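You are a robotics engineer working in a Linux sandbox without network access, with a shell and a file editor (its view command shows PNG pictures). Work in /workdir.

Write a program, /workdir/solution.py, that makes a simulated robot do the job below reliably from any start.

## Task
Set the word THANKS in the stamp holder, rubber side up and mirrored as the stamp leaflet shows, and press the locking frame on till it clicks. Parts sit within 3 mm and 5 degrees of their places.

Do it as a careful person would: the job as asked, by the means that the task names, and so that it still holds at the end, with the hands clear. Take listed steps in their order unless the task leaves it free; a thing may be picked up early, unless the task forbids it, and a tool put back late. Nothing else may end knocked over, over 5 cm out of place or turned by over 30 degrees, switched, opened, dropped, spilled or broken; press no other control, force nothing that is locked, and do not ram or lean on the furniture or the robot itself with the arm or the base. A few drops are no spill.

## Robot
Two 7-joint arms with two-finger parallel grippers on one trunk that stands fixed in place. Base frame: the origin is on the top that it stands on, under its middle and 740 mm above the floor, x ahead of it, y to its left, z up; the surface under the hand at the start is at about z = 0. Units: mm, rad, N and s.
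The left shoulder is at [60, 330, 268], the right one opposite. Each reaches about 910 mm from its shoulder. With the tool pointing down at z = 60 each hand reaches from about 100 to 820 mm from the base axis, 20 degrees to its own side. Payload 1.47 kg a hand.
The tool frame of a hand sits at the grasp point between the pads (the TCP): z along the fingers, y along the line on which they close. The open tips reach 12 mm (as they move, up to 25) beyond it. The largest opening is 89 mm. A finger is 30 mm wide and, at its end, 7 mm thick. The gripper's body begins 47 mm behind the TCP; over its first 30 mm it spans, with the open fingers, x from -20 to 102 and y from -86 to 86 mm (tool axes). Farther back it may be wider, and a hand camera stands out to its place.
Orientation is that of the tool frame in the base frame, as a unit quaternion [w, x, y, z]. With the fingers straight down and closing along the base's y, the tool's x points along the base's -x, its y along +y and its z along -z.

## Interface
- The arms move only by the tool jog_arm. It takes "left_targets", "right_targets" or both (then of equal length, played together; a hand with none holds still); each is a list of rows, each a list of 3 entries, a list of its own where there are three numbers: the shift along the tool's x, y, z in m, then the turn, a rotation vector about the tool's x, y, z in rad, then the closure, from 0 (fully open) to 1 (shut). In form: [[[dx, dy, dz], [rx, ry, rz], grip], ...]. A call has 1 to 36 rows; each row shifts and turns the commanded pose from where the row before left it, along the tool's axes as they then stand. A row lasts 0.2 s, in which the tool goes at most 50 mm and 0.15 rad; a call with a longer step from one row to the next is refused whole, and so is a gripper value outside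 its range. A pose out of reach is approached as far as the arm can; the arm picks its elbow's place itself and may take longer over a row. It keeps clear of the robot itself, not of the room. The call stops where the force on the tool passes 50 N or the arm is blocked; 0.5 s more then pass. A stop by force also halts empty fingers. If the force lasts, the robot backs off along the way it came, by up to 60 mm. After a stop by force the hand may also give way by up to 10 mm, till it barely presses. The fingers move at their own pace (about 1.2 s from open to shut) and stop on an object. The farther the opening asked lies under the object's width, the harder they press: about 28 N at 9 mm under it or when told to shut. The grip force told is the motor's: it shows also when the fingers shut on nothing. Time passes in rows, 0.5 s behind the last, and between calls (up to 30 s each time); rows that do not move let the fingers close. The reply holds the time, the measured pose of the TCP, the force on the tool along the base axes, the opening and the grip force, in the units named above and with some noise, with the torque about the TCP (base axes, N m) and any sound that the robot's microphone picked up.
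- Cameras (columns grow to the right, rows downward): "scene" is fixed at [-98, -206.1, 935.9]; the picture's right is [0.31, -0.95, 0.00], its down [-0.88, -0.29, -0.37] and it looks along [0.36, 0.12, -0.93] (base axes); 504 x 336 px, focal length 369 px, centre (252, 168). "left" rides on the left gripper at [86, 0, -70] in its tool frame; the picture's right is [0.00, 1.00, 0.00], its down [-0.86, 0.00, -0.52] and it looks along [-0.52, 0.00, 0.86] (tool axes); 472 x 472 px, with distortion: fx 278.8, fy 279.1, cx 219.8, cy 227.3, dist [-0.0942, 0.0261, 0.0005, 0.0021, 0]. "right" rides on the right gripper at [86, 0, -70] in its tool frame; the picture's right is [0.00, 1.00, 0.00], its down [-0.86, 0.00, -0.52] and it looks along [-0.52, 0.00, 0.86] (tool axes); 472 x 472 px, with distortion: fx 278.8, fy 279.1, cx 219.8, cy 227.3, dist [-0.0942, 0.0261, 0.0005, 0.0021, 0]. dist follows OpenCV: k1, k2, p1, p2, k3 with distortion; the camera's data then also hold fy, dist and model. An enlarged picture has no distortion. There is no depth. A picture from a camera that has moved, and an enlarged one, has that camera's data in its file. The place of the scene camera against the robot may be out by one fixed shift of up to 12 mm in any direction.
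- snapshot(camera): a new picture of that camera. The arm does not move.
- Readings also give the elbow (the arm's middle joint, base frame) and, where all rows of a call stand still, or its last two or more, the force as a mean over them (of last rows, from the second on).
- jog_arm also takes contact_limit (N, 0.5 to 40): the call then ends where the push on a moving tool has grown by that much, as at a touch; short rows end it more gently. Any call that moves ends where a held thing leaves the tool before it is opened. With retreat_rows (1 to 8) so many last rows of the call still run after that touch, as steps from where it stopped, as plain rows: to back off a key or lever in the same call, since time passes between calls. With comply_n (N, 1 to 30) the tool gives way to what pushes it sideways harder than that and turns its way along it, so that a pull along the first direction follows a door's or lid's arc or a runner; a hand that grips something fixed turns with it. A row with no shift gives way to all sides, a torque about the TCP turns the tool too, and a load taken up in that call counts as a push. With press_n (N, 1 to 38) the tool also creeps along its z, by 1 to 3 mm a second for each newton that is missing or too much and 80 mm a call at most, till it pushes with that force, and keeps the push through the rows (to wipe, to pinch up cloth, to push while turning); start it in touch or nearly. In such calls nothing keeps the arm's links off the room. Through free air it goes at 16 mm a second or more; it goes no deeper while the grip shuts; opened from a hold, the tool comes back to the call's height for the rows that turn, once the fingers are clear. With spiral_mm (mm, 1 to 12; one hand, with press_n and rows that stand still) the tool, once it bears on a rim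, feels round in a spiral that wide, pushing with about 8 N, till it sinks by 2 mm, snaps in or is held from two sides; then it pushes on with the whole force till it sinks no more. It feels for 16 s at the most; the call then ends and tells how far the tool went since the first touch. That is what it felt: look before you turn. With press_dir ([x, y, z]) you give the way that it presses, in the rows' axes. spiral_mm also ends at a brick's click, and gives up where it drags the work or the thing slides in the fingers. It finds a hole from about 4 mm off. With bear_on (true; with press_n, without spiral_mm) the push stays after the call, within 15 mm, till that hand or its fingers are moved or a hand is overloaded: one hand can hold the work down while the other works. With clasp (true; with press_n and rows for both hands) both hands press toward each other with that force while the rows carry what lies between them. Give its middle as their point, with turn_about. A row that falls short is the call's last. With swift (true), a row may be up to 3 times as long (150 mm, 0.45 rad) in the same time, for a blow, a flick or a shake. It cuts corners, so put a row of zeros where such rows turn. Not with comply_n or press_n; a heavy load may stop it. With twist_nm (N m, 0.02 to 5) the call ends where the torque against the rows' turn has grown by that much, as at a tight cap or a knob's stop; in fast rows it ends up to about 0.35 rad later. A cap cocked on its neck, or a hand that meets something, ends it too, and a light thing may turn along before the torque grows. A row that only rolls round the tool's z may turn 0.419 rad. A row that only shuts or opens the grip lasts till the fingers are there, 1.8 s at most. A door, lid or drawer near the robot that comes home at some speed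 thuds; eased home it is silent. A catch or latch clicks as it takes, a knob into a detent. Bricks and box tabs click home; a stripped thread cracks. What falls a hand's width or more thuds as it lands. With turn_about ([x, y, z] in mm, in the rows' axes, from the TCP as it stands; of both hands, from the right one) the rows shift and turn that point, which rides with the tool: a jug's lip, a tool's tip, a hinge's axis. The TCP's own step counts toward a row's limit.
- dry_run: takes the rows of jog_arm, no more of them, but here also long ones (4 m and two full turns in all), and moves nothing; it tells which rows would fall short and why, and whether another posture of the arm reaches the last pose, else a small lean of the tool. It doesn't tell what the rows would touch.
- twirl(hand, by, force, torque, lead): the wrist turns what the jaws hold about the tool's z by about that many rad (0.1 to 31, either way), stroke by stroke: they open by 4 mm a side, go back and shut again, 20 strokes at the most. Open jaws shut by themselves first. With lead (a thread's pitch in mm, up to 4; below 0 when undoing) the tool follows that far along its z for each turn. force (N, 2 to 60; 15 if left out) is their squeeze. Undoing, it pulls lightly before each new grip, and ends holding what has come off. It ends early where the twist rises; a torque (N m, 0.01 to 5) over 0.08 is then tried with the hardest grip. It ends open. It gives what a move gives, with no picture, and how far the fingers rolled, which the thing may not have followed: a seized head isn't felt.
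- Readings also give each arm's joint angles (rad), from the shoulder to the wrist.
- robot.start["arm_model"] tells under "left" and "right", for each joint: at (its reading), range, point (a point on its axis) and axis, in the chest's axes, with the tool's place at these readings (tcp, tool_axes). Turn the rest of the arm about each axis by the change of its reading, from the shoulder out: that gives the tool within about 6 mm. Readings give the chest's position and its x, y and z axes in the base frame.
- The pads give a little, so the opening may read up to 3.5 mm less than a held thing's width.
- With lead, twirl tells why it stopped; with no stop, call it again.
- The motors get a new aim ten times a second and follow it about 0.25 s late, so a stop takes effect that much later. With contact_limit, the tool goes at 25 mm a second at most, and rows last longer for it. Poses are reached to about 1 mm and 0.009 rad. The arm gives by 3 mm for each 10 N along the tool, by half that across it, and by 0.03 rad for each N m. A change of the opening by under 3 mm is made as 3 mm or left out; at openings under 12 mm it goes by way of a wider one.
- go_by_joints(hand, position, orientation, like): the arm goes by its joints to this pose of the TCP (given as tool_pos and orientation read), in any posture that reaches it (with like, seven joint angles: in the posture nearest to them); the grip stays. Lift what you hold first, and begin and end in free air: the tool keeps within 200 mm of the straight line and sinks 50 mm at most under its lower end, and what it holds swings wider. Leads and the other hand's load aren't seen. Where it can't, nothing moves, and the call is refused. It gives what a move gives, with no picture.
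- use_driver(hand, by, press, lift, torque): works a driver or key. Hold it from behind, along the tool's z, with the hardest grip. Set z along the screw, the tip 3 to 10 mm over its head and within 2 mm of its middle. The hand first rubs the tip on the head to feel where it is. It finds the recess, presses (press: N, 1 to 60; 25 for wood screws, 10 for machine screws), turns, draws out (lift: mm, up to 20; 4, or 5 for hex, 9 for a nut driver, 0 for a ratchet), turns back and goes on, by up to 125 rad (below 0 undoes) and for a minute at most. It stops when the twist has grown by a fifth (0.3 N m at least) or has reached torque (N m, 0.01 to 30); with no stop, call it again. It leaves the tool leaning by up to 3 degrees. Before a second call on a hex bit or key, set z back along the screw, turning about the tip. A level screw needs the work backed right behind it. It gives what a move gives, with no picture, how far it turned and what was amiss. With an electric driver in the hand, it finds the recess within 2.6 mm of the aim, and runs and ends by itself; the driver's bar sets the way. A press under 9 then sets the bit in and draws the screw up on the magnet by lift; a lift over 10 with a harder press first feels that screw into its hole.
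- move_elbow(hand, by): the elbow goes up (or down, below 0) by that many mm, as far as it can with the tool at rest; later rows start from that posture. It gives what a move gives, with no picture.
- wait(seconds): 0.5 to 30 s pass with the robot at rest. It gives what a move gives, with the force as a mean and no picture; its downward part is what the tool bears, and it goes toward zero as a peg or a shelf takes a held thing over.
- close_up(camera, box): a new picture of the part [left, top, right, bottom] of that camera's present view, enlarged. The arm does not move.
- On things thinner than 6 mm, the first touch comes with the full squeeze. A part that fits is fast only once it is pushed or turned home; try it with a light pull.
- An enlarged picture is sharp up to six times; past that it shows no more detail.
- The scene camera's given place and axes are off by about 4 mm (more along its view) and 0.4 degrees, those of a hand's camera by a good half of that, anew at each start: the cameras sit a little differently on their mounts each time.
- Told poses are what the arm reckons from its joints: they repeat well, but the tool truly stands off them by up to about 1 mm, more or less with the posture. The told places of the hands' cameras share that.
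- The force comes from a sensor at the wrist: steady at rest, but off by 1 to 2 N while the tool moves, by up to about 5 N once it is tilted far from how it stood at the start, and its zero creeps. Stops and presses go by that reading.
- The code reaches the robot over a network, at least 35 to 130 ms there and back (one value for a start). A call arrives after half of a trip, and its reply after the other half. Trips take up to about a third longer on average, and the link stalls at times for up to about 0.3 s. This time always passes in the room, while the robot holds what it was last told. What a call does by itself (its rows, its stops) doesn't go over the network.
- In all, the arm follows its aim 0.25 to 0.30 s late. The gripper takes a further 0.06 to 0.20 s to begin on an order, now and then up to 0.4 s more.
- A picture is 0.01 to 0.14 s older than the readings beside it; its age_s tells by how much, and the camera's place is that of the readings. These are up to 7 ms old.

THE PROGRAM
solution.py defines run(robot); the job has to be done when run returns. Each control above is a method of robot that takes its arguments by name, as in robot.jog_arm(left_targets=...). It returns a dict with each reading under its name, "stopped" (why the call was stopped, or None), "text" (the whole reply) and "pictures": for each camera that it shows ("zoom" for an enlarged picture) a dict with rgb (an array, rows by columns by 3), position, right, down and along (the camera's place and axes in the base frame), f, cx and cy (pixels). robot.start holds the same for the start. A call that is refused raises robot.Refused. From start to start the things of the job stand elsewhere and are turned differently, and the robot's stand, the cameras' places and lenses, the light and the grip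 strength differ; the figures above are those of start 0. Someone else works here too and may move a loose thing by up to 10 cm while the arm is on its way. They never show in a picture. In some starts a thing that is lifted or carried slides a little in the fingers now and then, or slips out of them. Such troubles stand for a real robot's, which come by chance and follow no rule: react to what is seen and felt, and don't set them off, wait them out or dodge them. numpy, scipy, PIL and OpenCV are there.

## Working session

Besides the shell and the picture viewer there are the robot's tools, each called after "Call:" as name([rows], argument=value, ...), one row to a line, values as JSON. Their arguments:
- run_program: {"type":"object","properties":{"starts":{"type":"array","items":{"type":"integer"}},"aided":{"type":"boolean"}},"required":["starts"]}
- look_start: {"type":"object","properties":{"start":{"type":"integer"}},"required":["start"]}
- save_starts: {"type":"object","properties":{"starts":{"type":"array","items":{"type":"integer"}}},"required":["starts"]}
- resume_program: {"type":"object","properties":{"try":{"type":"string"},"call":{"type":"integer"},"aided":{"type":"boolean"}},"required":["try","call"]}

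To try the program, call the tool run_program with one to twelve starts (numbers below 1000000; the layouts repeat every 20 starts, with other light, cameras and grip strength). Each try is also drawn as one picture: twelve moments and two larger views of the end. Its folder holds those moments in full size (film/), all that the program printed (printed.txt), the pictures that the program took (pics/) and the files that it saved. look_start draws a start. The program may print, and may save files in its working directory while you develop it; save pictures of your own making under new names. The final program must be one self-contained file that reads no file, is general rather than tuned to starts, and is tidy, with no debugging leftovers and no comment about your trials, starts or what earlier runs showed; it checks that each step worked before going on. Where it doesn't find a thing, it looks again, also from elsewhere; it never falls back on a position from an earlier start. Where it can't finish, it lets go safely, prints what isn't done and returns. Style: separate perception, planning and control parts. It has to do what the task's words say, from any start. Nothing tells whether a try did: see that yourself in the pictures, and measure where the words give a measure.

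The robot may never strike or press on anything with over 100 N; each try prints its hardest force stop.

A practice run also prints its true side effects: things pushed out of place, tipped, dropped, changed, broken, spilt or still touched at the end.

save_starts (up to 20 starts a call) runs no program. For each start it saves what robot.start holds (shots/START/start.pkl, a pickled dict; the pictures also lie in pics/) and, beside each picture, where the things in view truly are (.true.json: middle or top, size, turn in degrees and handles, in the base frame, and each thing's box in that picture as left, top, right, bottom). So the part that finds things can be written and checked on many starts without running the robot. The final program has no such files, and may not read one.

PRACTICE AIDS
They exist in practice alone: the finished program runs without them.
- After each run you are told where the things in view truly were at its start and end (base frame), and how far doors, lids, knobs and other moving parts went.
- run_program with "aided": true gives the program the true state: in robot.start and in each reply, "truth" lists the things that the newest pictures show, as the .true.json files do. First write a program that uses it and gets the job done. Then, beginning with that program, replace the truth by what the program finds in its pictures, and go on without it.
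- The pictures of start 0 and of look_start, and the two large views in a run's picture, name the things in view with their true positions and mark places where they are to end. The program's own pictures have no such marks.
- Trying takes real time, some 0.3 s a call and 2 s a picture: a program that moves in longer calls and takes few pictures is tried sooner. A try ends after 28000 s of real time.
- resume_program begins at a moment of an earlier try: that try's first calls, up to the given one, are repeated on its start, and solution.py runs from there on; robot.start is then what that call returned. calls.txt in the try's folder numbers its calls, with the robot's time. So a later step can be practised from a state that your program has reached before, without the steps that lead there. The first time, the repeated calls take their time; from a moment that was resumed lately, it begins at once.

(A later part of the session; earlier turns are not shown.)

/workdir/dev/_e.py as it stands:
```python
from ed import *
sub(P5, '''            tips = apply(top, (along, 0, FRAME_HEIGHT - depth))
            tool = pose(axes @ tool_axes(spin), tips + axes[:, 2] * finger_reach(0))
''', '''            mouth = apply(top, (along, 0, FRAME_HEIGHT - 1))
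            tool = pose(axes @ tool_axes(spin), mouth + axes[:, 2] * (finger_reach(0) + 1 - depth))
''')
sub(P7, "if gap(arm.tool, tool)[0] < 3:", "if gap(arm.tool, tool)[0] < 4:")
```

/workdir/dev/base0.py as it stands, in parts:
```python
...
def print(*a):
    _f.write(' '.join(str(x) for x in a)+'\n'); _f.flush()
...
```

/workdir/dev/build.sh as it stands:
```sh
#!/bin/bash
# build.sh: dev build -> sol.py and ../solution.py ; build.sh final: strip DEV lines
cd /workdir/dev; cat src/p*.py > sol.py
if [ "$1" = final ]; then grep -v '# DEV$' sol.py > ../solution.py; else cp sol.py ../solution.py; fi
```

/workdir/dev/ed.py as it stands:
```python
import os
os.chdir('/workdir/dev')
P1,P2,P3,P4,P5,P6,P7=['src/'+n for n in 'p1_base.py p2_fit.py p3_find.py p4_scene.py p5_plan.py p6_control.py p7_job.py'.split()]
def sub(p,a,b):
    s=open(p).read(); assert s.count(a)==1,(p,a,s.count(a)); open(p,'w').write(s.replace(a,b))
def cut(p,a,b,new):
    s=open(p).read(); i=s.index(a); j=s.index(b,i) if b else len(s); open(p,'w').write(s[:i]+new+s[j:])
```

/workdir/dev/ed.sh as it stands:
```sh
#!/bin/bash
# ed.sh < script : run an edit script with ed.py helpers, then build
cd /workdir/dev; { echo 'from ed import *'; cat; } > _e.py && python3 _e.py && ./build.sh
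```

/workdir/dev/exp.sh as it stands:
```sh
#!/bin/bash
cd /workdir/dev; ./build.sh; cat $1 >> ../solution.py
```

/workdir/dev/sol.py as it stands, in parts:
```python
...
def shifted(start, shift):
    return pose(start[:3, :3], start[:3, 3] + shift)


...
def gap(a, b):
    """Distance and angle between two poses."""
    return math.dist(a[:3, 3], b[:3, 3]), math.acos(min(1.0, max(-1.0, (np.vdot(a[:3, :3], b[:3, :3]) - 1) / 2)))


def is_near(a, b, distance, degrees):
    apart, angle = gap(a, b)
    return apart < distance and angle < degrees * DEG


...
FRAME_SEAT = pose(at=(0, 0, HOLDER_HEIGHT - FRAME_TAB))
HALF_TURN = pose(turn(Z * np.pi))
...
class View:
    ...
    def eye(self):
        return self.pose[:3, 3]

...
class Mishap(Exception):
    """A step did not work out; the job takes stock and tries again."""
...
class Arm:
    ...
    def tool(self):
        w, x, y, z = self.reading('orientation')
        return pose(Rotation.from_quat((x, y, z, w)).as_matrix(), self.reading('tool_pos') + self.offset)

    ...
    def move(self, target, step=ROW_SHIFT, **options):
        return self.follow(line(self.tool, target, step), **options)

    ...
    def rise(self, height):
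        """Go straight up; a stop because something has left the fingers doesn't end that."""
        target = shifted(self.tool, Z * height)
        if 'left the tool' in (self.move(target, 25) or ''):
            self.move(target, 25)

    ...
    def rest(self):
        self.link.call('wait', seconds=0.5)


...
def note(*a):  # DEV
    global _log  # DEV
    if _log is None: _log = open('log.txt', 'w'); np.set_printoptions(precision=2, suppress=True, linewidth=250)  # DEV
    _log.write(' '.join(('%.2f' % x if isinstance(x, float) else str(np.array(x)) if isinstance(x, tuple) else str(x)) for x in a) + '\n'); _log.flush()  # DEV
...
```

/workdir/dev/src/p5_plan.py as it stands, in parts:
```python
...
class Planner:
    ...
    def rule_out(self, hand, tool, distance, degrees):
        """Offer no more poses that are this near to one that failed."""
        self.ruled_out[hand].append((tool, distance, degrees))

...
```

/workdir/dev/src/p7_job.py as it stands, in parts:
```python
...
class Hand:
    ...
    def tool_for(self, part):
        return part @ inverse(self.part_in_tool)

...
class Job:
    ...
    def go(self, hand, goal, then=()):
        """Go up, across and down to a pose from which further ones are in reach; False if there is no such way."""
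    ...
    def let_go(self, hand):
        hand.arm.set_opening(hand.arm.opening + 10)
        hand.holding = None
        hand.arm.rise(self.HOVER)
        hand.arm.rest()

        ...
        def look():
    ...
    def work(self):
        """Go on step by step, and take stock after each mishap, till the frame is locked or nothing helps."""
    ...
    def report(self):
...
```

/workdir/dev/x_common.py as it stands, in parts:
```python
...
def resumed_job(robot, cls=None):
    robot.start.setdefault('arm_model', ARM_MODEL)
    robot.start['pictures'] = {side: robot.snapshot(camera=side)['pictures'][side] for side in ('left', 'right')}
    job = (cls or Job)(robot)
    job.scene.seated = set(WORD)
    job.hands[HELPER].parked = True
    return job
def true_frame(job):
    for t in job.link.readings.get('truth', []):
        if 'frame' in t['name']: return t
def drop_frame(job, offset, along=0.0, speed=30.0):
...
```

```bash
cd /workdir; for s in 131 132 134 123; do echo == $s; grep -v "^  jog\|^  swing\|snap\|^bar\|^holder\|^seated\|^  peg\|^frame\|^calib\|^lined\|PLUNGE" runs/061_start$s/log.txt | grep -B3 -A4 MISHAP | cut -c1-260; done; grep -h "^offset" runs/061*/log.txt | cut -c1-200; grep -h "^room" runs/061*/log.txt | awk '{printf "%s ", $2}'
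```

```text
== 131
no route right [ 76.33 151.37  92.04] [ 1.25 -0.48  0.04  2.95 -0.68  0.75 -1.15]
  out of reach right [ 76.33 151.37  37.04] [-0.32 -0.42 -0.85]
hover A lay right tip [ 0.    4.85 31.36] tool z [-0.31 -0.43 -0.85] [ 82.74 158.95  13.49] [0.62 0.01] 0.73
MISHAP Mishap('the fingers shut to 0.0 mm')
survey {'A': array([ 72., 145.,  11.]), 'N': array([262., 175.,  28.]), 'S': array([76., -4., 10.]), 'K': array([202., -95.,  21.])} [208.1   51.18  11.59] 1
survey {'A': array([ 72., 145.,  11.]), 'N': array([262., 175.,  28.]), 'S': array([76., -4., 10.]), 'K': array([202., -95.,  21.])} [208.1   51.18  11.59] 1
survey {'A': array([ 72., 145.,  11.]), 'N': array([262., 175.,  28.]), 'S': array([76., -4., 10.]), 'K': array([202., -95.,  21.])} [208.1   51.18  11.59] 1
survey {'A': array([ 72., 145.,  11.]), 'N': array([262., 175.,  28.]), 'S': array([76., -4., 10.]), 'K': array([202., -95.,  21.])} [208.1   51.18  11.59] 1
survey {'A': array([ 72., 145.,  11.]), 'N': array([262., 175.,  28.]), 'S': array([76., -4., 10.]), 'K': array([202., -95.,  21.])} [208.1   51.18  11.59] 1
fallen [(0.95, 2046), (0.95, 2046), (0.95, 2046), (0.95, 2046), (0.95, 2046), (0.95, 2046)] [294.08  50.96  22.56] [-0.01 -0.    1.  ] 0.90 -0.82
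hover A lay right tip [ 0.    4.85 31.36] tool z [-0.31 -0.43 -0.85] [ 83.03 159.18  13.49] [0.59 0.01] 0.72
MISHAP Mishap('the fingers shut to 0.0 mm')
  leg declined 0 [(False, array([ 72., 145.,  99.])), (False, array([ 72., 145., 105.])), (False, array([171.,  72., 105.])), (True, array([261., -74., 389.]))]
  leg declined 0 [(False, array([ 72., 145.,  99.])), (False, array([ 72., 145., 210.])), (False, array([171.,  72., 210.])), (True, array([261., -74., 389.]))]
  leg declined 0 [(False, array([ 72., 145.,  99.])), (False, array([ 72., 145., 360.])), (False, array([171.,  72., 360.])), (True, array([261., -74., 389.]))]
survey {'A': array([ 72., 145.,  11.]), 'N': array([262., 175.,  28.]), 'S': array([76., -5., 10.]), 'K': array([201., -95.,  21.])} [207.91  51.29  11.01] 1
--
survey {'A': array([ 72., 145.,  11.]), 'N': array([262., 175.,  28.]), 'S': array([76., -5., 10.]), 'K': array([201., -95.,  21.])} [207.91  51.29  11.01] 0
  leg declined 2 [(False, array([345., 193., 218.])), (False, array([345., 193., 218.])), (True, array([171.,  72., 105.])), (False, array([ 71., 145., 105.]))]
hover A lay right tip [ 0.    4.85 31.36] tool z [-0.31 -0.43 -0.85] [ 82.71 159.17  13.49] [0.47 0.02] 0.71
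MISHAP Mishap('the fingers shut to 0.0 mm')
  leg declined 0 [(False, array([ 72., 145., 100.])), (False, array([ 72., 145., 105.])), (False, array([171.,  72., 105.])), (True, array([275., -39., 389.]))]
  leg declined 0 [(False, array([ 72., 145., 100.])), (False, array([ 72., 145., 210.])), (False, array([171.,  72., 210.])), (True, array([275., -39., 389.]))]
  leg declined 0 [(False, array([ 72., 145., 100.])), (False, array([ 72., 145., 360.])), (False, array([171.,  72., 360.])), (True, array([275., -39., 389.]))]
survey {'A': array([ 72., 145.,  11.]), 'N': array([262., 175.,  28.]), 'S': array([76., -4., 10.]), 'K': array([202., -95.,  21.])} [208.    51.18  11.43] 1
== 132
room 5.38 1.00
held [ 0.04 -0.04 -0.1 ] [ 0.04 -0.12  0.09] 0.99 133
hover H insert right tip [-4.5 -0.  24.8] tool z [-0.  0. -1.] [ 409.6  -130.89   10.  ] [0.96 0.  ] 0.82
MISHAP Mishap('the fingers shut to 0.0 mm')
survey {'H': array([ 356., -127.,   28.]), 'A': array([ 254., -132.,   28.]), 'N': array([313., -98.,  28.]), 'K': array([230., 119.,  28.]), 'S': array([251., -20.,  28.])} [309.54  49.63  11.6 ] 0
hover H insert right tip [-4.5 -0.  24.8] tool z [-0. -0. -1.] [ 357.02 -127.47   10.  ] [0.79 0.01] 0.87
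held [-0.05 -0.15  0.29] [-0.07 -0.06  0.15] 0.88 154
held [ 0.07 -0.05 -0.06] [0.09 0.04 0.03] 0.92 154
--
held [-0.   -0.01 -0.02] [ 0.01 -0.02  0.  ] 0.86 160
hover K insert right tip [-4.5 -0.  24.8] tool z [-0.  0. -1.] [230.32 119.02  10.  ] [0.19 0.01] 0.88
held [-0.27 -0.39  0.53] [ 0.14 -0.19  0.28] 0.88 155
MISHAP Mishap('the right arm was stopped on its way: stopped in row 2 (right hand): the held thing left the tool; the commanded pose is now the measured one')
survey {'S': array([251., -20.,  28.]), 'K': array([180.,  53.,  11.])} [309.91  50.07  11.6 ] 0
hover K stand right tip [-0.    0.2  13.19] tool z [-0.32 -0.22 -0.92] [165.08  42.89  13.49] [0.39 0.  ] 0.87
held [-0.37  0.07  0.31] [-173.37    0.13   47.17] 0.94 234
set down stand [376.58 167.07  13.72]
== 134
  out of reach right [ 84.33 233.4   40.84] [-0.49  0.29 -0.82]
  out of reach right [ 94.94 227.14  36.5 ] [-0.43  0.25 -0.87]
hover T lay right tip [-5.59  0.   22.9 ] tool z [-0.55  0.33 -0.77] [102.1  223.79  10.  ] [0.77 0.  ] 1.00
MISHAP Mishap('the fingers shut to 0.0 mm')
survey {'T': array([ 86., 232.,  10.]), 'H': array([307., -74.,  28.]), 'A': array([ 153., -124.,   28.]), 'N': array([194., 202.,  28.]), 'K': array([152., -27.,  28.]), 'S': array([ 77., -50.,  11.])} [207.9   49.71  11.52] 1
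survey {'T': array([ 86., 232.,  10.]), 'H': array([307., -74.,  28.]), 'A': array([ 153., -124.,   28.]), 'N': array([194., 202.,  28.]), 'K': array([152., -27.,  28.]), 'S': array([ 77., -50.,  11.])} [207.9   49.71  11.52] 1
survey {'T': array([ 86., 232.,  10.]), 'H': array([307., -74.,  28.]), 'A': array([ 153., -124.,   28.]), 'N': array([194., 202.,  28.]), 'K': array([152., -27.,  28.]), 'S': array([ 77., -50.,  11.])} [207.9   49.71  11.52] 1
survey {'T': array([ 86., 232.,  10.]), 'H': array([307., -74.,  28.]), 'A': array([ 153., -124.,   28.]), 'N': array([194., 202.,  28.]), 'K': array([152., -27.,  28.]), 'S': array([ 77., -50.,  11.])} [207.9   49.71  11.52] 0
hover T lay right tip [-5.59  0.   22.9 ] tool z [-0.55  0.33 -0.77] [101.95 223.83  10.  ] [0.81 0.  ] 1.00
MISHAP Mishap('the fingers shut to 0.0 mm')
survey {'T': array([ 86., 232.,  10.]), 'H': array([307., -74.,  28.]), 'A': array([ 153., -124.,   28.]), 'N': array([194., 202.,  28.]), 'K': array([152., -27.,  28.]), 'S': array([ 77., -50.,  11.])} [207.89  49.69  11.25] 1
survey {'T': array([ 86., 232.,  10.]), 'H': array([307., -74.,  28.]), 'A': array([ 153., -124.,   28.]), 'N': array([194., 202.,  28.]), 'K': array([152., -27.,  28.]), 'S': array([ 77., -50.,  11.])} [207.89  49.69  11.25] 1
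survey {'T': array([ 86., 232.,  10.]), 'H': array([307., -74.,  28.]), 'A': array([ 153., -124.,   28.]), 'N': array([194., 202.,  28.]), 'K': array([152., -27.,  28.]), 'S': array([ 77., -50.,  11.])} [207.89  49.69  11.25] 1
survey {'T': array([ 86., 232.,  10.]), 'H': array([307., -74.,  28.]), 'A': array([ 153., -124.,   28.]), 'N': array([194., 202.,  28.]), 'K': array([152., -27.,  28.]), 'S': array([ 77., -50.,  11.])} [207.89  49.69  11.25] 0
== 123
held [ 0.02 -0.01 -0.02] [-0.02 -0.04 -0.01] 0.95 164
hover frame insert right [-0.  -0.  33.5] 60.00
held [-0.42 -0.13  0.07] [-0.04  0.09 -0.29] 0.25 551
MISHAP Mishap('the held part does not lie in the fingers as it should')
set down drop [396.06   1.24  10.  ]
survey {} [308.23   0.2   11.14] 0
hover frame insert right [ 0.   0.  33.5] 60.00
held [-0.06  0.04  0.07] [ 0.47 -0.02  0.31] 0.72 551
offset [-0.37 -0.96  0.  ] [array([ 85.67,  -0.04, -70.2 ]), array([ 85.74,  -0.05, -70.37]), array([ 85.73,   0.09, -70.54]), array([ 85.62,  -0.11, -70.32])]
offset [-0.92  0.    0.  ] [array([ 86.14,  -0.1 , -70.21]), array([ 85.98,  -0.29, -70.12]), array([ 86.55,  -0.02, -70.07]), array([ 85.91,   0.12, -70.22])]
offset [-0.83 -0.39  0.  ] [array([ 85.55,  -0.06, -70.31]), array([ 85.53,  -0.09, -70.39]), array([ 85.68,  -0.07, -70.29]), array([ 85.59,  -0.  , -70.59])]
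offset [-0.78 -0.45  0.  ] [array([ 85.61,   0.04, -70.4 ]), array([ 85.38,   0.24, -70.52]), array([ 85.37,  -0.45, -70.15]), array([ 85.85,   0.1 , -70.33])]
offset [-0.74  0.55  0.  ] [array([ 85.69,  -0.12, -70.57]), array([ 85.6 ,  -0.07, -70.65]), array([ 85.65,  -0.21, -70.75]), array([ 85.64,  -0.14, -70.34])]
offset [-0.31  0.76  0.  ] [array([ 85.76,   0.03, -70.14]), array([ 85.86,  -0.11, -70.54]), array([ 85.8 ,  -0.08, -70.6 ]), array([ 85.95,  -0.2 , -70.26])]
offset [0.6 1.  0. ] [array([ 85.81,  -0.24, -70.19]), array([ 85.72,  -0.13, -70.64]), array([ 85.7 ,  -0.03, -70.44]), array([ 85.55,  -0.36, -70.41])]
offset [0.59 0.02 0.  ] [array([ 85.73,  -0.1 , -70.38]), array([ 85.71,  -0.01, -70.2 ]), array([ 85.86,   0.11, -70.13]), array([ 85.55,   0.14, -70.55])]
offset [ 0.08 -0.52  0.  ] [array([ 85.93,  -0.01, -70.65]), array([ 85.76,  -0.15, -70.32]), array([ 85.77,   0.04, -70.24]), array([ 85.71,  -0.13, -70.34])]
offset [-0.38  0.54  0.  ] [array([ 85.86,  -0.35, -70.31]), array([ 85.9 ,   0.07, -70.48]), array([ 85.89,  -0.06, -70.16]), array([ 85.61,   0.06, -70.37])]
offset [ 0.74 -0.12  0.  ] [array([ 85.77,   0.01, -70.34]), array([ 85.73,   0.07, -70.04]), array([ 85.62,   0.04, -70.36]), array([ 85.77,  -0.07, -70.53])]
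offset [-0.7  -0.35  0.  ] [array([ 85.77,  -0.08, -70.56]), array([ 85.69,   0.09, -70.46]), array([ 85.7 ,  -0.  , -70.56]), array([ 85.54,   0.05, -70.21])]
3.43 2.88 4.23 3.01 2.67 2.62 5.09 3.10 2.43 2.77 2.60 2.79 4.63 2.71 2.61 3.21 3.14 2.41 5.52 3.07 2.59 2.07 2.86 1.53 9.37 2.48 4.34 1.95 2.78 3.17 4.89 3.01 2.49 2.85 2.62 2.50 3.48 2.95 2.85 3.12 3.50 2.37 4.29 3.14 2.28 2.85 2.37 2.44 4.30 2.92 2.47 2.56 1.56 2.90 5.04 2.80 2.37 2.48 2.38 3.14 5.38 3.41 2.57 2.62 2.57 2.51 8.45 2.51 2.61 2.77 3.32 2.04 
```

```bash
cd /workdir; grep -B8 -A1 "MISHAP" runs/061_start134/log.txt | cut -c1-260; grep -A12 "^hover T lay" runs/061_start134/log.txt | tail -14 | cut -c1-260;  grep -B7 -A1 "MISHAP" runs/061_start131/log.txt | cut -c1-260 | head -30; grep -A9 "^hover A" runs/061_start131/log.txt | sed -n 33,60p | cut -c1-260
```

```text
  jog r 1 {} [ 95.9  226.15  89.4 ] q [ 1.03  0.43  0.31  2.04  0.92  0.7  -2.02] F [-1.1, 0.1, -2.1] op 37.60 None 
  peg T [(np.float64(1.98), 1.0, 89), (np.float64(1.98), 1.0, 89), (np.float64(1.98), 1.0, 89)]
hover T lay right tip [-5.59  0.   22.9 ] tool z [-0.55  0.33 -0.77] [102.1  223.79  10.  ] [0.77 0.  ] 1.00
  snap 8
  jog r 1 {} [ 96.7  226.85  81.6 ] q [ 1.03  0.46  0.31  2.02  0.92  0.71 -2.04] F [-1.3, 0.0, -2.4] op 37.60 None right hand out of reach, approached as far as the arm can: row 1 (row 1: the arm would meet the robot's body; short by 5.0 mm and 0.0 rad)
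  jog r 10 {'contact_limit': 5} [ 96.2  226.65  72.5 ] q [ 1.03  0.48  0.32  2.02  0.92  0.69 -2.06] F [-1.1, 0.0, -2.1] op 37.60 None right hand out of reach, approached as far as the arm can: row 3 (row 3: the arm would meet the robot's body; short by 5.0 mm
  jog r 1 {} [ 96.2  226.55  72.5 ] q [ 1.03  0.48  0.32  2.02  0.92  0.69 -2.06] F [-1.2, 0.1, -2.1] op 0.00 None 
  jog r 1 {} [ 96.2  226.55  72.5 ] q [ 1.03  0.48  0.32  2.02  0.92  0.69 -2.06] F [-1.0, 0.1, -2.2] op 38.00 None 
MISHAP Mishap('the fingers shut to 0.0 mm')
  jog r 2 {} [ 96.3  227.05 104.7 ] q [ 1.02  0.41  0.31  2.03  0.89  0.74 -2.  ] F [-0.9, 0.2, -2.1] op 38.00 None 
--
  jog r 1 {} [ 95.4  226.65  89.7 ] q [ 1.01  0.44  0.33  2.03  0.9   0.7  -2.02] F [-1.2, -0.1, -2.0] op 37.60 None 
  peg T [(np.float64(1.97), 1.0, 89), (np.float64(1.97), 1.0, 89), (np.float64(1.97), 1.0, 89)]
hover T lay right tip [-5.59  0.   22.9 ] tool z [-0.55  0.33 -0.77] [101.95 223.83  10.  ] [0.81 0.  ] 1.00
  snap 18
  jog r 1 {} [ 95.6  226.65  85.6 ] q [ 1.01  0.45  0.34  2.03  0.9   0.69 -2.03] F [-1.3, -0.1, -2.3] op 37.60 None right hand out of reach, approached as far as the arm can: row 1 (row 1: the arm would meet the robot's body; short by 9.0 mm and 0.0 rad)
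  jog r 11 {'contact_limit': 5} [ 95.8  226.75  71.  ] q [ 1.01  0.48  0.34  2.03  0.91  0.67 -2.05] F [-1.1, -0.1, -2.3] op 37.60 None right hand out of reach, approached as far as the arm can: row 5 (row 5: the arm would meet the robot's body; short by 5.0 m
  jog r 1 {} [ 95.9  226.65  70.9 ] q [ 1.01  0.49  0.34  2.02  0.92  0.68 -2.05] F [-1.3, -0.2, -2.5] op 0.00 None 
  jog r 1 {} [ 95.8  226.65  70.8 ] q [ 1.01  0.49  0.34  2.02  0.92  0.68 -2.05] F [-1.3, -0.1, -2.4] op 38.00 None 
MISHAP Mishap('the fingers shut to 0.0 mm')
  jog r 2 {} [ 95.4  226.95 105.6 ] q [ 1.04  0.41  0.3   2.03  0.9   0.74 -2.  ] F [-1.1, -0.3, -2.4] op 38.00 None 
  peg T [(np.float64(1.97), 0.99, 89), (np.float64(1.96), 0.98, 89), (np.float64(1.95), 0.97, 89)]
hover T lay right tip [-5.59  0.   22.9 ] tool z [-0.55  0.33 -0.77] [102.18 223.73  10.  ] [0.28 0.  ] 0.99
  snap 29
  jog r 1 {} [ 95.9  227.25  76.6 ] q [ 1.01  0.47  0.34  2.03  0.92  0.68 -2.04] F [-1.1, -0.3, -2.8] op 33.50 None 
  jog r 9 {'contact_limit': 5} [ 96.   227.05  34.5 ] q [ 1.04  0.57  0.31  2.    0.96  0.63 -2.12] F [-1.3, -0.1, -2.6] op 33.50 None 
  jog r 1 {} [ 96.   227.15  34.7 ] q [ 1.04  0.57  0.31  2.    0.96  0.63 -2.12] F [-1.2, -0.1, -2.5] op 24.00 None 
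  jog r 3 {} [ 96.7  226.45  89.7 ] q [ 1.03  0.44  0.31  2.02  0.9   0.72 -2.01] F [-1.3, -0.3, -2.8] op 24.00 None 
  snap 30
held [-0.29  0.24  0.37] [-0.05 -0.35 -0.  ] 0.89 105
  jog r 1 {} [ 96.2  226.65 105.2 ] q [ 1.03  0.41  0.31  2.02  0.88  0.74 -1.98] F [-1.3, -0.1, -2.4] op 24.00 None 
  jog r 8 {} [269.2   -0.85 104.8 ] q [ 0.6   0.13  0.08  2.34  0.73  1.09 -2.42] F [-1.3, 0.2, -2.6] op 24.00 None 
  swing r [ 231.3  -105.65  105.  ] q [ 0.48 -0.36 -0.01  2.88  0.93  0.93 -2.33] [ 0.01  0.01 -0.01 -0.   -0.01 -0.    0.  ] None 
  jog r 1 {} [ 231.4  -105.55   90.4 ] q [ 0.5  -0.31 -0.02  2.89  0.99  0.89 -2.38] F [-0.8, -0.2, -2.5] op 24.00 None 
set down lay [ 234.9  -111.42   20.  ]
  peg A [(np.float64(1.65), 0.73, 97), (np.float64(1.63), 0.7, 97), (np.float64(1.63), 0.7, 97)]
hover A lay right tip [ 0.    4.85 31.36] tool z [-0.31 -0.43 -0.85] [ 82.74 158.95  13.49] [0.62 0.01] 0.73
  snap 25
  jog r 1 {} [ 71.62 144.34  77.3 ] q [1.08 0.63 0.41 1.68 0.04 1.36 0.54] F [1.0, 2.4, -1.4] op 34.00 None 
  jog r 9 {'contact_limit': 5} [ 71.82 143.84  55.2 ] q [1.09 0.67 0.41 1.68 0.03 1.32 0.53] F [1.8, 2.5, -1.3] op 34.00 None right hand out of reach, approached as far as the arm can: row 6 (row 6: the arm would meet the other arm; short by 5.0 mm and 0.0 rad
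  jog r 1 {} [ 71.92 143.94  55.2 ] q [1.09 0.67 0.41 1.69 0.03 1.32 0.54] F [1.5, 2.4, -1.6] op 0.00 None 
  jog r 1 {} [ 71.92 143.94  55.1 ] q [1.09 0.67 0.41 1.69 0.03 1.32 0.54] F [1.7, 2.4, -1.5] op 34.00 None 
MISHAP Mishap('the fingers shut to 0.0 mm')
  jog r 2 {} [ 72.52 143.74 101.6 ] q [1.07 0.59 0.43 1.67 0.05 1.41 0.54] F [1.2, 2.1, -1.7] op 34.00 None right hand out of reach, approached as far as the arm can: row 2 (row 2: the arm would meet the other arm; short by 3.0 mm and 0.0 rad)
--
  peg A [(np.float64(1.64), 0.72, 97), (np.float64(1.6), 0.67, 97), (np.float64(1.6), 0.67, 97)]
hover A lay right tip [ 0.    4.85 31.36] tool z [-0.31 -0.43 -0.85] [ 83.03 159.18  13.49] [0.59 0.01] 0.72
  snap 37
  jog r 1 {} [ 71.52 144.44  77.3 ] q [1.31 0.6  0.14 1.67 0.19 1.38 0.42] F [1.4, 2.4, -1.5] op 34.00 None 
  jog r 9 {'contact_limit': 5} [ 71.62 144.54  57.9 ] q [1.31 0.62 0.14 1.69 0.18 1.33 0.41] F [0.9, 2.4, -1.5] op 34.00 None right hand out of reach, approached as far as the arm can: row 5 (row 5: the arm would meet the other arm; short by 5.0 mm and 0.0 rad
  jog r 1 {} [ 71.72 144.54  57.8 ] q [1.31 0.62 0.14 1.69 0.18 1.33 0.41] F [1.1, 2.5, -1.5] op 0.00 None 
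  jog r 1 {} [ 71.72 144.54  57.8 ] q [1.31 0.62 0.14 1.69 0.18 1.33 0.41] F [1.1, 2.5, -1.7] op 34.00 None 
MISHAP Mishap('the fingers shut to 0.0 mm')
  jog r 2 {} [ 71.32 145.14 100.2 ] q [1.3  0.55 0.15 1.67 0.19 1.41 0.43] F [1.5, 2.5, -1.7] op 34.00 None right hand out of reach, approached as far as the arm can: row 2 (row 2: the arm would meet the other arm; short by 6.0 mm and 0.0 rad)
--
  peg A [(np.float64(1.65), 0.71, 97), (np.float64(1.64), 0.7, 97), (np.float64(1.63), 0.69, 97)]
hover A lay right tip [ 0.    4.85 31.36] tool z [-0.31 -0.43 -0.85] [ 82.71 159.17  13.49] [0.47 0.02] 0.71
  snap 46
  jog r 1 {} [ 71.42 144.54  77.5 ] q [1.24 0.59 0.22 1.68 0.15 1.36 0.46] F [1.2, 2.4, -1.5] op 33.70 None 
  jog r 9 {'contact_limit': 5} [ 71.42 144.34  58.5 ] q [1.24 0.63 0.22 1.69 0.14 1.32 0.45] F [1.6, 2.6, -1.8] op 33.70 None right hand out of reach, approached as far as the arm can: row 5 (row 5: the arm would meet the other arm; short by 5.0 mm and 0.0 rad
  jog r 1 {} [ 71.32 144.34  58.5 ] q [1.24 0.63 0.22 1.69 0.14 1.32 0.45] F [1.4, 2.3, -1.8] op 0.00 None 
  jog r 1 {} [ 71.32 144.34  58.5 ] q [1.24 0.63 0.22 1.69 0.14 1.32 0.45] F [1.5, 2.7, -1.8] op 34.00 None 
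MISHAP Mishap('the fingers shut to 0.0 mm')
  jog r 2 {} [ 71.42 144.54 100.3 ] q [1.23 0.56 0.23 1.67 0.15 1.41 0.47] F [1.1, 2.3, -1.7] op 34.00 None right hand out of reach, approached as far as the arm can: row 2 (row 2: the arm would meet the other arm; short by 4.0 mm and 0.0 rad)
--
hover A lay right tip [ 0.    5.64 38.52] tool z [-0.31 -0.43 -0.85] [ 82.8  159.08  13.49] [0.58 0.01] 0.72
  snap 58
  jog r 1 {} [ 67.82 137.74  76.3 ] q [1.31 0.57 0.14 1.71 0.19 1.36 0.42] F [1.1, 2.4, -1.3] op 33.70 None 
  jog r 9 {'contact_limit': 5} [ 67.52 138.54  35.4 ] q [1.31 0.65 0.14 1.72 0.18 1.28 0.41] F [1.2, 2.8, -1.6] op 33.70 None 
  jog r 1 {} [ 67.52 138.54  35.4 ] q [1.31 0.65 0.14 1.72 0.18 1.28 0.41] F [1.3, 2.5, -1.7] op 20.00 None 
  jog r 3 {} [ 67.22 138.64  89.9 ] q [1.33 0.55 0.12 1.7  0.2  1.39 0.43] F [0.6, 2.6, -1.8] op 20.00 None 
  snap 59
held [-0.44 -0.19  0.47] [ 0.33 -0.04  0.13] 0.99 131
  leg declined 0 [(False, array([ 67., 139.,  90.])), (False, array([ 67., 139., 125.])), (False, array([169.,  69., 125.])), (True, array([ 313., -103.,  105.]))]
  leg declined 0 [(False, array([ 67., 139.,  90.])), (False, array([ 67., 139., 210.])), (False, array([169.,  69., 210.])), (True, array([ 313., -103.,  105.]))]
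--
hover A stand right tip [-0.    2.13 13.71] tool z [-0.13  0.37 -0.92] [304.23 -78.62  23.49] [0.86 0.01] 0.77
  snap 61
  jog r 1 {} [ 312.02 -100.76   88.4 ] q [ 0.6  -0.2  -0.02  2.75  0.71  0.62  1.22] F [-0.7, -0.9, 2.2] op 34.00 None 
  jog r 9 {'contact_limit': 5} [ 312.12 -100.46   46.9 ] q [ 0.64 -0.05 -0.02  2.74  0.89  0.5   1.04] F [-0.5, -0.9, 1.4] op 34.00 None 
  jog r 1 {} [ 312.12 -100.56   46.8 ] q [ 0.64 -0.05 -0.02  2.74  0.89  0.5   1.04] F [-0.4, -0.5, 1.6] op 20.00 None 
  jog r 3 {} [ 311.82 -100.76  101.8 ] q [ 0.58 -0.25 -0.01  2.74  0.67  0.66  1.26] F [-0.8, -0.8, 1.6] op 20.00 None 
  snap 62
held [-0.01  0.27  0.25] [-0.05 -0.12  0.01] 0.90 231
  jog r 1 {} [ 311.82 -100.66  104.8 ] q [ 0.58 -0.26 -0.01  2.74  0.66  0.67  1.27] F [-0.5, -0.8, 1.6] op 20.00 None 
  swing r [260.62  40.94 199.8 ] q [ 1.02 -0.13  0.05  2.27  0.01  1.    1.25] [-0.05  0.    0.05 -0.    0.01 -0.   -0.01] None 
--
hover A insert right tip [-4.5 -0.  24.8] tool z [-0.  0. -1.] [277.89 327.48  -0.  ] [3.91 0.  ] 0.83
  snap 64
  jog r 1 {} [282.02 328.74  92.2 ] q [ 1.2   0.98  0.09  0.96 -0.09  1.21  0.93] F [0.1, 0.1, -0.1] op 30.40 None 
  jog r 9 {'contact_limit': 5} [281.82 329.94  49.9 ] q [ 1.2   1.03  0.09  0.99 -0.09  1.13  0.94] F [0.1, 0.0, -0.2] op 30.40 None 
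  jog r 1 {} [281.52 329.54  49.9 ] q [ 1.19  1.02  0.1   1.01 -0.09  1.11  0.93] F [0.7, 0.7, 1.9] op 18.00 None 
```

```bash
cd /workdir; grep -n -B12 -A1 "MISHAP" runs/061_start123/log.txt | cut -c1-200; n=$(grep -B3 "MISHAP" runs/061_start123/log.txt | grep snap | head -1 | awk '{print $2}'); python - <<E
import cv2, numpy as np
ims=[cv2.imread('/workdir/runs/061_start123/snap%03d.jpg'%k) for k in ($n-1,$n,$n+1)]
cv2.imwrite('/tmp/v.png', np.hstack(ims))
E
```

```text
325-  swing r [394.12   0.75 104.4 ] q [ 0.81  0.18 -0.04  2.2   0.01  0.76 -0.83] [ 0.03  0.01 -0.04 -0.01  0.01  0.01 -0.01] None 
326-  jog r 1 {} [393.32   0.15  99.2 ] q [ 0.82  0.18 -0.04  2.22 -0.01  0.73 -0.82] F [0.1, -0.1, 0.3] op 60.00 None 
327-hover frame insert right [-0.  -0.  33.5] 60.00
328-  snap 53
329-frame [394.09   0.01  23.12] [-0. -0.  1.] 0.99 509 -0.20
330-  jog r 1 {} [394.72   0.15  85.5 ] q [ 0.81  0.22 -0.03  2.22  0.02  0.7  -0.84] F [0.2, -0.1, 0.1] op 60.00 None 
331-  jog r 9 {'contact_limit': 5} [393.92  -0.05  44.  ] q [ 0.8   0.31 -0.02  2.24  0.02  0.59 -0.85] F [0.0, -0.2, 0.2] op 60.00 None 
332-  jog r 1 {} [393.92  -0.15  44.2 ] q [ 0.8   0.3  -0.02  2.24  0.02  0.59 -0.85] F [0.0, -0.2, 0.4] op 45.90 None 
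333-  jog r 3 {} [393.22  -0.75  98.7 ] q [ 0.79  0.18 -0.01  2.22  0.01  0.74 -0.84] F [0.4, -0.4, -0.4] op 45.90 None 
334-  snap 54
335-  snap 55
336-held [-0.42 -0.13  0.07] [-0.04  0.09 -0.29] 0.25 551
337:MISHAP Mishap('the held part does not lie in the fingers as it should')
338-  jog r 1 {} [393.22  -0.55 105.7 ] q [ 0.79  0.17 -0.01  2.21  0.01  0.76 -0.84] F [0.3, -0.3, -0.8] op 45.90 None 
```

View /tmp/v.png

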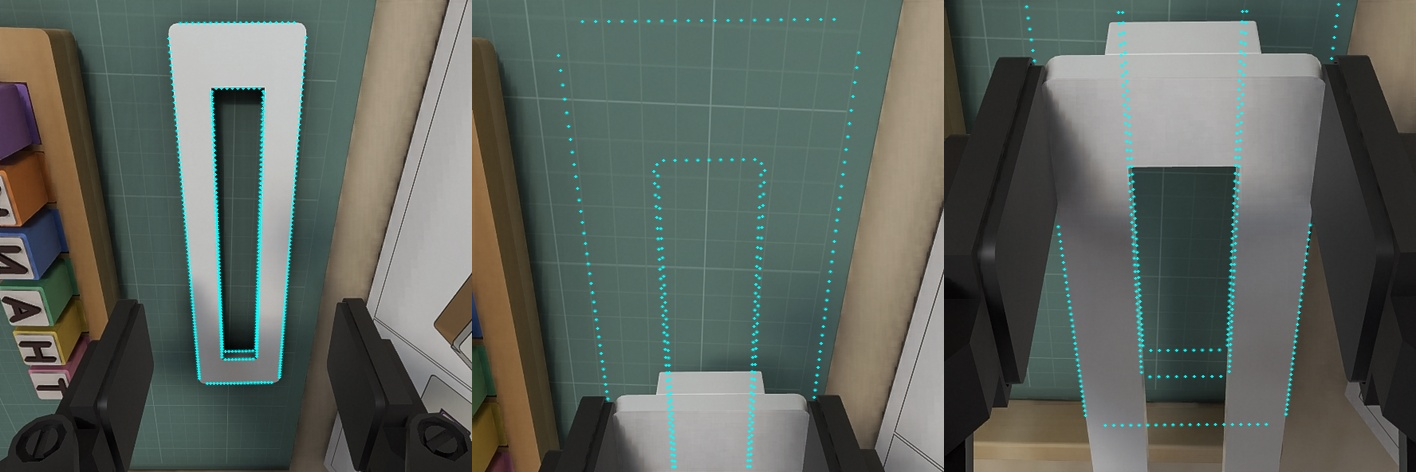

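```bash
cd /workdir/dev; ./ed.sh <<'E'
sub(P7, '''        """Come down on a part from above, grip it and lift it."""
''', '''        """Come down on a part from above, grip it and lift it; a grasp that the arm falls short of is given up."""
''')
sub(P7, '''            raise Mishap('the fingers met something on their way down')
''', '''            raise Mishap('the fingers met something on their way down')
        if not is_near(arm.tool, tool, 3.5, 3):
            note('  fell short', gap(arm.tool, tool))  # DEV
            self.planner.rule_out(grasp.hand, tool, 5, 3)
            return arm.rise(tool[2, 3] + self.HOVER - arm.tool[2, 3])
''')
sub(P7, '''        if not arm.move(shifted(tool, Z * 6), 5, contact_limit=5):
            arm.move(shifted(tool, -Z * 12), 2, contact_limit=4)
        self.let_go(hand)
''', '''        touched = (arm.move(shifted(tool, Z * 6), 5, contact_limit=5)
                   or arm.move(shifted(tool, -Z * 12), 2, contact_limit=4))
        if not touched and arm.tool[2, 3] > tool[2, 3] + 3:
            self.planner.rule_out(hand.side, tool, 12, 9)
            raise Mishap('the arm fell short of the place where it was to let go')
        self.let_go(hand)
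''')
E
cd ..; for s in 124 130 132; do echo == $s; grep -v "^  jog\|^  swing\|snap\|^bar\|^holder\|^seated\|^  peg\|^frame\|^calib\|^lined\|PLUNGE" runs/061_start$s/log.txt | grep -B2 -A8 MISHAP | cut -c1-200; done; for s in 120 124 130; do grep "^holder\|PRESS\|TOUCH" runs/061_start$s/log.txt | tail -9 | cut -c1-100; done
```

```text
== 124
hover frame insert right [-0.  -0.  33.5] 60.00
held [-0.44 -0.23  0.18] [ 0.42 -0.11 -0.06] 0.66 551
MISHAP Mishap('the right arm was stopped on its way: stopped in row 1 (right hand): the held thing left the tool; the commanded pose is now the measured one')
fallen [(0.87, 1786), (1.0, 1772), (1.0, 1772), (0.82, 1821), (1.0, 1772), (1.0, 1772)] [301.62   2.87  50.4 ] [-0.72  0.01  0.69] 1.00 -0.11
hover frame nudge right [-0.   45.65 13.97] 0
HOOK [0.84 0.  ] [-0.   45.65 13.97]
survey {} [307.5    2.22  10.57] 1
survey {} [307.5    2.22  10.57] 1
survey {} [307.5    2.22  10.57] 1
survey {} [307.5    2.22  10.57] 1
survey {} [307.5    2.22  10.57] 1
== 130
hover T insert right tip [ 1.5  0.  16.8] tool z [ 0.  0. -1.] [235.03  -4.4   10.  ] [0.32 0.  ] 0.87
held [-0.39 -0.17 -0.43] [-0.12 -0.08  0.2 ] 0.92 141
MISHAP Mishap('the right arm was stopped on its way: stopped (right hand): the held thing left the tool; the commanded pose is now the measured one')
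survey {'H': array([ 394., -284.,   18.]), 'A': array([ 259., -244.,   28.]), 'N': array([235., 135.,  28.]), 'K': array([237.,  81.,  28.]), 'S': array([ 252., -116.,   28.]), 'T': array([263., -31.,
hover T insert right tip [ 1.5  0.  16.8] tool z [ 0.  0. -1.] [262.21 -31.41  10.  ] [0.93 0.01] 0.83
held [-0.25 -0.27  0.12] [0.24 0.14 0.02] 0.88 139
held [ 0.09  0.04 -0.1 ] [-0.05  0.01 -0.03] 0.98 131
room 4.30 0.92
held [ 0.05 -0.01 -0.03] [0.01 0.04 0.06] 0.94 131
held [ 0.01  0.02 -0.02] [-0.04 -0.01  0.  ] 0.95 130
hover H insert right tip [-7.5 -0.  24.8] tool z [ 0.  0. -1.] [ 394.04 -284.89    0.  ] [1.37 0.01] 0.89
held [-0.52 -0.1  -0.63] [-0.03 -0.03  0.11] 0.85 147
MISHAP Mishap('the right arm was stopped on its way: stopped (right hand): the held thing left the tool; the commanded pose is now the measured one')
survey {'A': array([ 259., -244.,   28.]), 'N': array([235., 135.,  28.]), 'K': array([237.,  81.,  28.]), 'S': array([ 252., -116.,   28.]), 'H': array([ 400., -175.,   21.])} [309.23 -49.19  11.7 ] 
hover H stand right tip [-0.    2.13 13.71] tool z [-0.15 -0.36 -0.92] [ 392.3  -193.09   23.49] [1.46 0.  ] 0.93
held [ 0.83  0.22 -0.25] [-0.34  1.58  0.03] 0.93 234
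set down stand [368.09 101.16  13.73]
held [0.18 0.05 1.08] [ 0.06 -1.81 -0.02] 0.96 236
hover H insert right tip [ 4.5  0.  24.8] tool z [ 0.  0. -1.] [365.96 105.21  10.  ] [4.58 0.01] 0.90
held [-0.14 -0.13  0.16] [0.08 0.15 0.18] 0.95 154
held [ 0.06  0.07 -0.05] [-0.02  0.05 -0.03] 0.96 154
== 132
held [ 0.04 -0.04 -0.1 ] [ 0.04 -0.12  0.09] 0.99 133
hover H insert right tip [-4.5 -0.  24.8] tool z [-0.  0. -1.] [ 409.6  -130.89   10.  ] [0.96 0.  ] 0.82
MISHAP Mishap('the fingers shut to 0.0 mm')
survey {'H': array([ 356., -127.,   28.]), 'A': array([ 254., -132.,   28.]), 'N': array([313., -98.,  28.]), 'K': array([230., 119.,  28.]), 'S': array([251., -20.,  28.])} [309.54  49.63  11.6 ] 0
hover H insert right tip [-4.5 -0.  24.8] tool z [-0. -0. -1.] [ 357.02 -127.47   10.  ] [0.79 0.01] 0.87
held [-0.05 -0.15  0.29] [-0.07 -0.06  0.15] 0.88 154
held [ 0.07 -0.05 -0.06] [0.09 0.04 0.03] 0.92 154
room 3.41 1.00
held [-0.03 -0.03  0.06] [0.05 0.02 0.02] 0.89 154
hover A insert right tip [-4.5 -0.  24.8] tool z [ 0.  0. -1.] [ 253.79 -132.09   10.  ] [0.39 0.  ] 0.88
held [ 0.07 -0.    0.11] [-0.03  0.01  0.02] 0.94 151
--
hover K insert right tip [-4.5 -0.  24.8] tool z [-0.  0. -1.] [230.32 119.02  10.  ] [0.19 0.01] 0.88
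held [-0.27 -0.39  0.53] [ 0.14 -0.19  0.28] 0.88 155
MISHAP Mishap('the right arm was stopped on its way: stopped in row 2 (right hand): the held thing left the tool; the commanded pose is now the measured one')
survey {'S': array([251., -20.,  28.]), 'K': array([180.,  53.,  11.])} [309.91  50.07  11.6 ] 0
hover K stand right tip [-0.    0.2  13.19] tool z [-0.32 -0.22 -0.92] [165.08  42.89  13.49] [0.39 0.  ] 0.87
held [-0.37  0.07  0.31] [-173.37    0.13   47.17] 0.94 234
set down stand [376.58 167.07  13.72]
held [-2.54 -0.07  0.69] [-0.28 -3.36  0.21] 0.95 224
hover K insert right tip [-4.5 -0.  24.8] tool z [ 0. -0. -1.] [372.26 166.48  10.  ] [4.36 0.  ] 0.93
held [-0.12  0.17  0.45] [-0.05 -0.36  0.4 ] 0.92 155
held [-0.08  0.02  0.1 ] [-0.04  0.01 -0.04] 0.93 154
holder False [208.53  -1.16  10.02] [ -0.04  -0.03 -90.11] 1.00 620
holder False [208.53  -1.16  10.  ] [  0.     0.   -90.11] 0.00 0
holder True [208.29  -0.73  10.21] [  0.05   0.06 -90.01] 0.91 913
holder False [208.29  -0.73  10.  ] [  0.     0.   -90.01] 0.00 0
holder True [208.34  -0.46  10.21] [  0.11   0.11 -90.02] 0.95 912
TOUCH frame [ 0.13  0.39 -1.19]
PRESS 24 [1.23 1.89 0.41] 1
holder False [208.34  -0.46  10.  ] [  0.     0.   -90.02] 0.00 0
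holder True [208.6    0.25   9.81] [  0.14   0.12 -89.96] 0.92 912
holder False [307.92   2.51   9.79] [  0.03   0.02 -89.76] 1.00 634
holder False [307.25   2.36  10.76] [  0.01   0.03 -89.77] 1.00 200
holder False [308.01   2.31   9.73] [  0.04   0.04 -89.76] 1.00 634
holder False [308.01   2.31  10.  ] [  0.     0.   -89.76] 0.00 0
holder True [308.4    2.04   9.38] [  0.15   0.18 -89.83] 0.82 851
holder False [307.59   2.04  10.  ] [ -0.    0.  -89.9] 1.00 97
TOUCH frame [ 0.21  0.37 -1.7 ]
PRESS 24 [ 1.01  1.48 -0.1 ] 1
holder False [307.92   2.04  10.  ] [  0.    -0.   -89.89] 1.00 97
holder False [309.92 -49.19  10.56] [  0.07   0.05 -89.76] 1.00 623
holder False [309.92 -49.19  10.  ] [  0.     0.   -89.76] 0.00 0
holder True [309.73 -49.33   9.78] [  0.03   0.01 -89.9 ] 0.84 839
holder False [309.73 -49.33  10.  ] [  0.    0.  -89.9] 0.00 0
holder True [309.8  -48.55  10.08] [  0.02  -0.   -89.88] 0.86 912
TOUCH frame [ 0.65  0.69 -2.22]
PRESS 24 [ 1.04  2.29 -0.72] 1
holder False [309.8  -48.55  10.  ] [  0.     0.   -89.88] 0.00 0
holder True [310.38 -48.05   9.88] [  0.01  -0.01 -89.83] 0.89 912
```

```bash
cd /workdir; grep -v "^  jog\|^  swing\|snap\|^bar\|^holder\|^seated\|^  peg\|^calib\|^lined\|^survey\|^frame" runs/061_start124/log.txt | grep -A30 MISHAP | cut -c1-200
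cd dev; { cat x_common.py; cat <<'E'
class DropJob(Job):
    drops = 5
    def lay_frame_on(self, hand):
        import random, time
        if self.drops == 0: return Job.lay_frame_on(self, hand)
        self.drops -= 1
        rng = random.Random(time.time())
        seat_at = self.scene.holder @ FRAME_SEAT @ (np.eye(4) if hand.part_in_tool[0, 0] < 0 else HALF_TURN)
        if not self.go(hand, hand.tool_for(shifted(seat_at, Z * 50))): return Job.lay_frame_on(self, hand)
        offset, along, speed = rng.uniform(-12, 22), rng.uniform(-10, 10), rng.uniform(0, 10)
        drop_frame(self, offset, along, speed)
        hand.arm.rise(80); hand.arm.rest(); hand.camera.look()
        t = true_frame(self)
        print('DROP', round(offset), round(along), round(speed), t and (t['centre'], t['yaw'], t['tilt']), self.link.readings['clock']); note('DROP', t)
        raise Mishap('dropped')
def run(robot):
    job = resumed_job(robot, DropJob)
    job.STEPS_PER_PART = 80
    job.back_off = lambda: None
    job.work(); job.report()
E
} > x_drop2.py; ./exp.sh x_drop2.py; for s in 120 125; do tail -75 ../runs/061_start$s/calls.txt | grep -B3 -A3 go_by | head -30; echo; done
```

```text
MISHAP Mishap('the right arm was stopped on its way: stopped in row 1 (right hand): the held thing left the tool; the commanded pose is now the measured one')
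fallen [(0.87, 1786), (1.0, 1772), (1.0, 1772), (0.82, 1821), (1.0, 1772), (1.0, 1772)] [301.62   2.87  50.4 ] [-0.72  0.01  0.69] 1.00 -0.11
hover frame nudge right [-0.   45.65 13.97] 0
HOOK [0.84 0.  ] [-0.   45.65 13.97]
fallen [(0.86, 2039), (0.86, 2039), (0.86, 2039), (0.86, 2039), (0.86, 2039), (0.48, 1782)] [266.65   2.69  27.  ] [ 0.42  0.01 -0.91] 0.85 -0.21
  out of reach right [257.61   2.5   46.51] [ 0.42  0.01 -0.91]
hover frame drag right [-0.   0.  -8.5] 0
HOOK [1.3 0. ] [-0.   0.  -8.5]
hover frame drag right [ 0.   0.  34.5] 0
HOOK [1.03 0.  ] [ 0.   0.  34.5]
hover frame insert right [ 0.   0.  33.5] 60.00
held [-0.69 -0.06  0.13] [ 0.34 -0.07 -0.06] 0.67 553
held [-0.   -0.08 -0.03] [0.39 0.   0.01] 0.72 555
held [0.   0.03 0.  ] [-0.09  0.   -0.01] 0.71 555
PLUNGE [0 0] [-0.68  0.27  1.93]
TOUCH frame [ 0.21  0.37 -1.7 ]
PRESS 24 [ 1.01  1.48 -0.1 ] 1
444 454.9 s jog_arm
445 454.9 s dry_run
446 455.3 s dry_run
447 456.5 s go_by_joints
448 456.6 s dry_run
449 457.6 s wait
450 457.7 s close_up
--
458 460.1 s dry_run
459 460.2 s dry_run
460 460.5 s dry_run
461 461.7 s go_by_joints
462 461.8 s dry_run
463 462.5 s jog_arm
464 463.6 s wait
--
474 473.1 s dry_run
475 473.8 s dry_run
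476 474.6 s jog_arm
477 475.7 s go_by_joints
478 475.7 s dry_run
479 476.5 s jog_arm
480 477.6 s wait
--
512 515.3 s wait
513 515.4 s dry_run
514 515.9 s dry_run
515 519.0 s go_by_joints
516 519.1 s dry_run

371 365.2 s dry_run
372 365.6 s dry_run
373 366.7 s go_by_joints
374 366.8 s dry_run
375 367.8 s wait
376 367.9 s close_up
--
384 370.3 s dry_run
385 370.4 s dry_run
386 370.9 s dry_run
387 372.1 s go_by_joints
388 372.1 s dry_run
389 372.9 s jog_arm
390 374.0 s wait
--
400 382.9 s dry_run
401 383.5 s dry_run
402 384.3 s jog_arm
403 385.5 s go_by_joints
404 385.5 s dry_run
405 386.3 s jog_arm
406 387.4 s wait
--
441 427.7 s wait
442 427.8 s dry_run
443 428.5 s dry_run
444 431.2 s go_by_joints
445 431.3 s dry_run
```

Call:
resume_program(try="061_start120", call=457, aided=true)

```text
start 120: the program ran to its end; ended at 2076 s after 1488 calls; force stops 0; side effects: none; picture: runs/062_start120/film.png
truly, at the start (base frame, mm): pink letter peg middle [160.0, -160.0, 28.0], turned -108.0 degrees; yellow letter peg middle [291.0, -236.0, 18.0], turned 148.0 degrees; green letter peg middle [196.0, -110.0, 28.0], turned 7.0 degrees; blue letter peg middle [115.0, 30.0, 28.0], turned -9.0 degrees; orange letter peg middle [152.0, 72.0, 28.0], turned -5.0 degrees; purple letter peg middle [145.0, 128.0, 28.0], turned -120.0 degrees; locking frame middle [295.0, 0.0, 18.0], turned -88.0 degrees; stamp leaflet middle [479.0, 55.0, 133.0], turned -88.0 degrees; crimper leaflet middle [536.0, 0.0, 723.0], turned -90.0 degrees; stamp holder middle [209.0, 0.0, 21.0], turned -90.0 degrees; stamp project board middle [227.0, 0.0, 14.0], turned -90.0 degrees
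truly, at the end (base frame, mm): pink letter peg middle [209.0, -58.0, 38.0], turned -90.0 degrees; yellow letter peg middle [209.0, -35.0, 38.0], turned 90.0 degrees; green letter peg middle [209.0, -12.0, 38.0], turned -90.0 degrees; blue letter peg middle [209.0, 12.0, 38.0], turned 90.0 degrees; orange letter peg middle [209.0, 34.0, 38.0], turned -90.0 degrees; purple letter peg middle [209.0, 58.0, 38.0], turned -90.0 degrees; locking frame middle [104.0, -7.0, 15.0], turned -90.0 degrees; stamp holder middle [209.0, 0.0, 21.0], turned -90.0 degrees; stamp project board middle [227.0, 0.0, 14.0], turned -90.0 degrees; stamp leaflet middle [479.0, 55.0, 133.0], turned -88.0 degrees; crimper leaflet middle [536.0, 0.0, 723.0], turned -90.0 degrees
DROP 10 -5 1 ([270.0, 3.0, 18.0], -94.0, 180) 601.2
Looking again: dropped
DROP 6 0 2 ([212.0, 0.0, 47.0], -89.0, 46) 931.2
Looking again: dropped
DROP 18 1 1 ([286.0, -5.0, 18.0], -88.0, 180) 1464.7
Looking again: dropped
DROP -5 6 3 ([163.0, -9.0, 28.0], -90.0, 150) 1646.4
Looking again: dropped
Looking again: no grasp was found for the frame
Looking again: no grasp was found for the frame
Looking again: no grasp was found for the frame
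Looking again: no grasp was found for the frame
Looking again: no grasp was found for the frame
Looking again: no grasp was found for the frame
Looking again: no grasp was found for the frame
Looking again: no grasp was found for the frame
Not done: the frame has not clicked on.
```

Call:
resume_program(try="061_start125", call=383, aided=true)

```text
start 125: the program ran to its end; ended at 2957 s after 2372 calls; force stops 0; side effects: none; picture: runs/063_start125/film.png
truly, at the start (base frame, mm): pink letter peg middle [255.0, -87.0, 28.0], turned 171.0 degrees; yellow letter peg middle [396.0, -191.0, 28.0], turned -16.0 degrees; green letter peg middle [223.0, 64.0, 28.0], turned -82.0 degrees; blue letter peg middle [221.0, -35.0, 28.0], turned 32.0 degrees; orange letter peg middle [344.0, 73.0, 28.0], turned 2.0 degrees; purple letter peg middle [266.0, -163.0, 28.0], turned 55.0 degrees; locking frame middle [395.0, -50.0, 18.0], turned -88.0 degrees; stamp leaflet middle [580.0, -12.0, 133.0], turned -86.0 degrees; stamp holder middle [309.0, -50.0, 21.0], turned -90.0 degrees; stamp project board middle [327.0, -50.0, 14.0], turned -90.0 degrees
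truly, at the end (base frame, mm): orange letter peg middle [311.0, -16.0, 38.0], turned -90.0 degrees; purple letter peg middle [311.0, 7.0, 38.0], turned 90.0 degrees; locking frame middle [188.0, -54.0, 8.0], turned -90.0 degrees; stamp holder middle [311.0, -51.0, 21.0], turned -90.0 degrees; stamp project board middle [327.0, -50.0, 14.0], turned -90.0 degrees; stamp leaflet middle [580.0, -12.0, 133.0], turned -86.0 degrees
DROP 13 6 7 ([370.0, -55.0, 18.0], -88.0, 180) 444.9
Looking again: dropped
DROP -9 -5 8 ([282.0, -50.0, 25.0], -90.0, 45) 744.9
Looking again: dropped
DROP 18 -9 7 ([374.0, -45.0, 18.0], -89.0, 180) 1048.9
Looking again: dropped
DROP -12 4 8 ([251.0, -54.0, 18.0], -90.0, 180) 1321.4
Looking again: dropped
Looking again: not properly in the holder: K
Looking again: the frame was not found
Looking again: the frame was not found
Looking again: the frame was not found
Looking again: the frame was not found
Looking again: the frame was not found
Looking again: the frame was not found
Looking again: the frame was not found
Looking again: the frame was not found
Not done: the frame has not clicked on.
```

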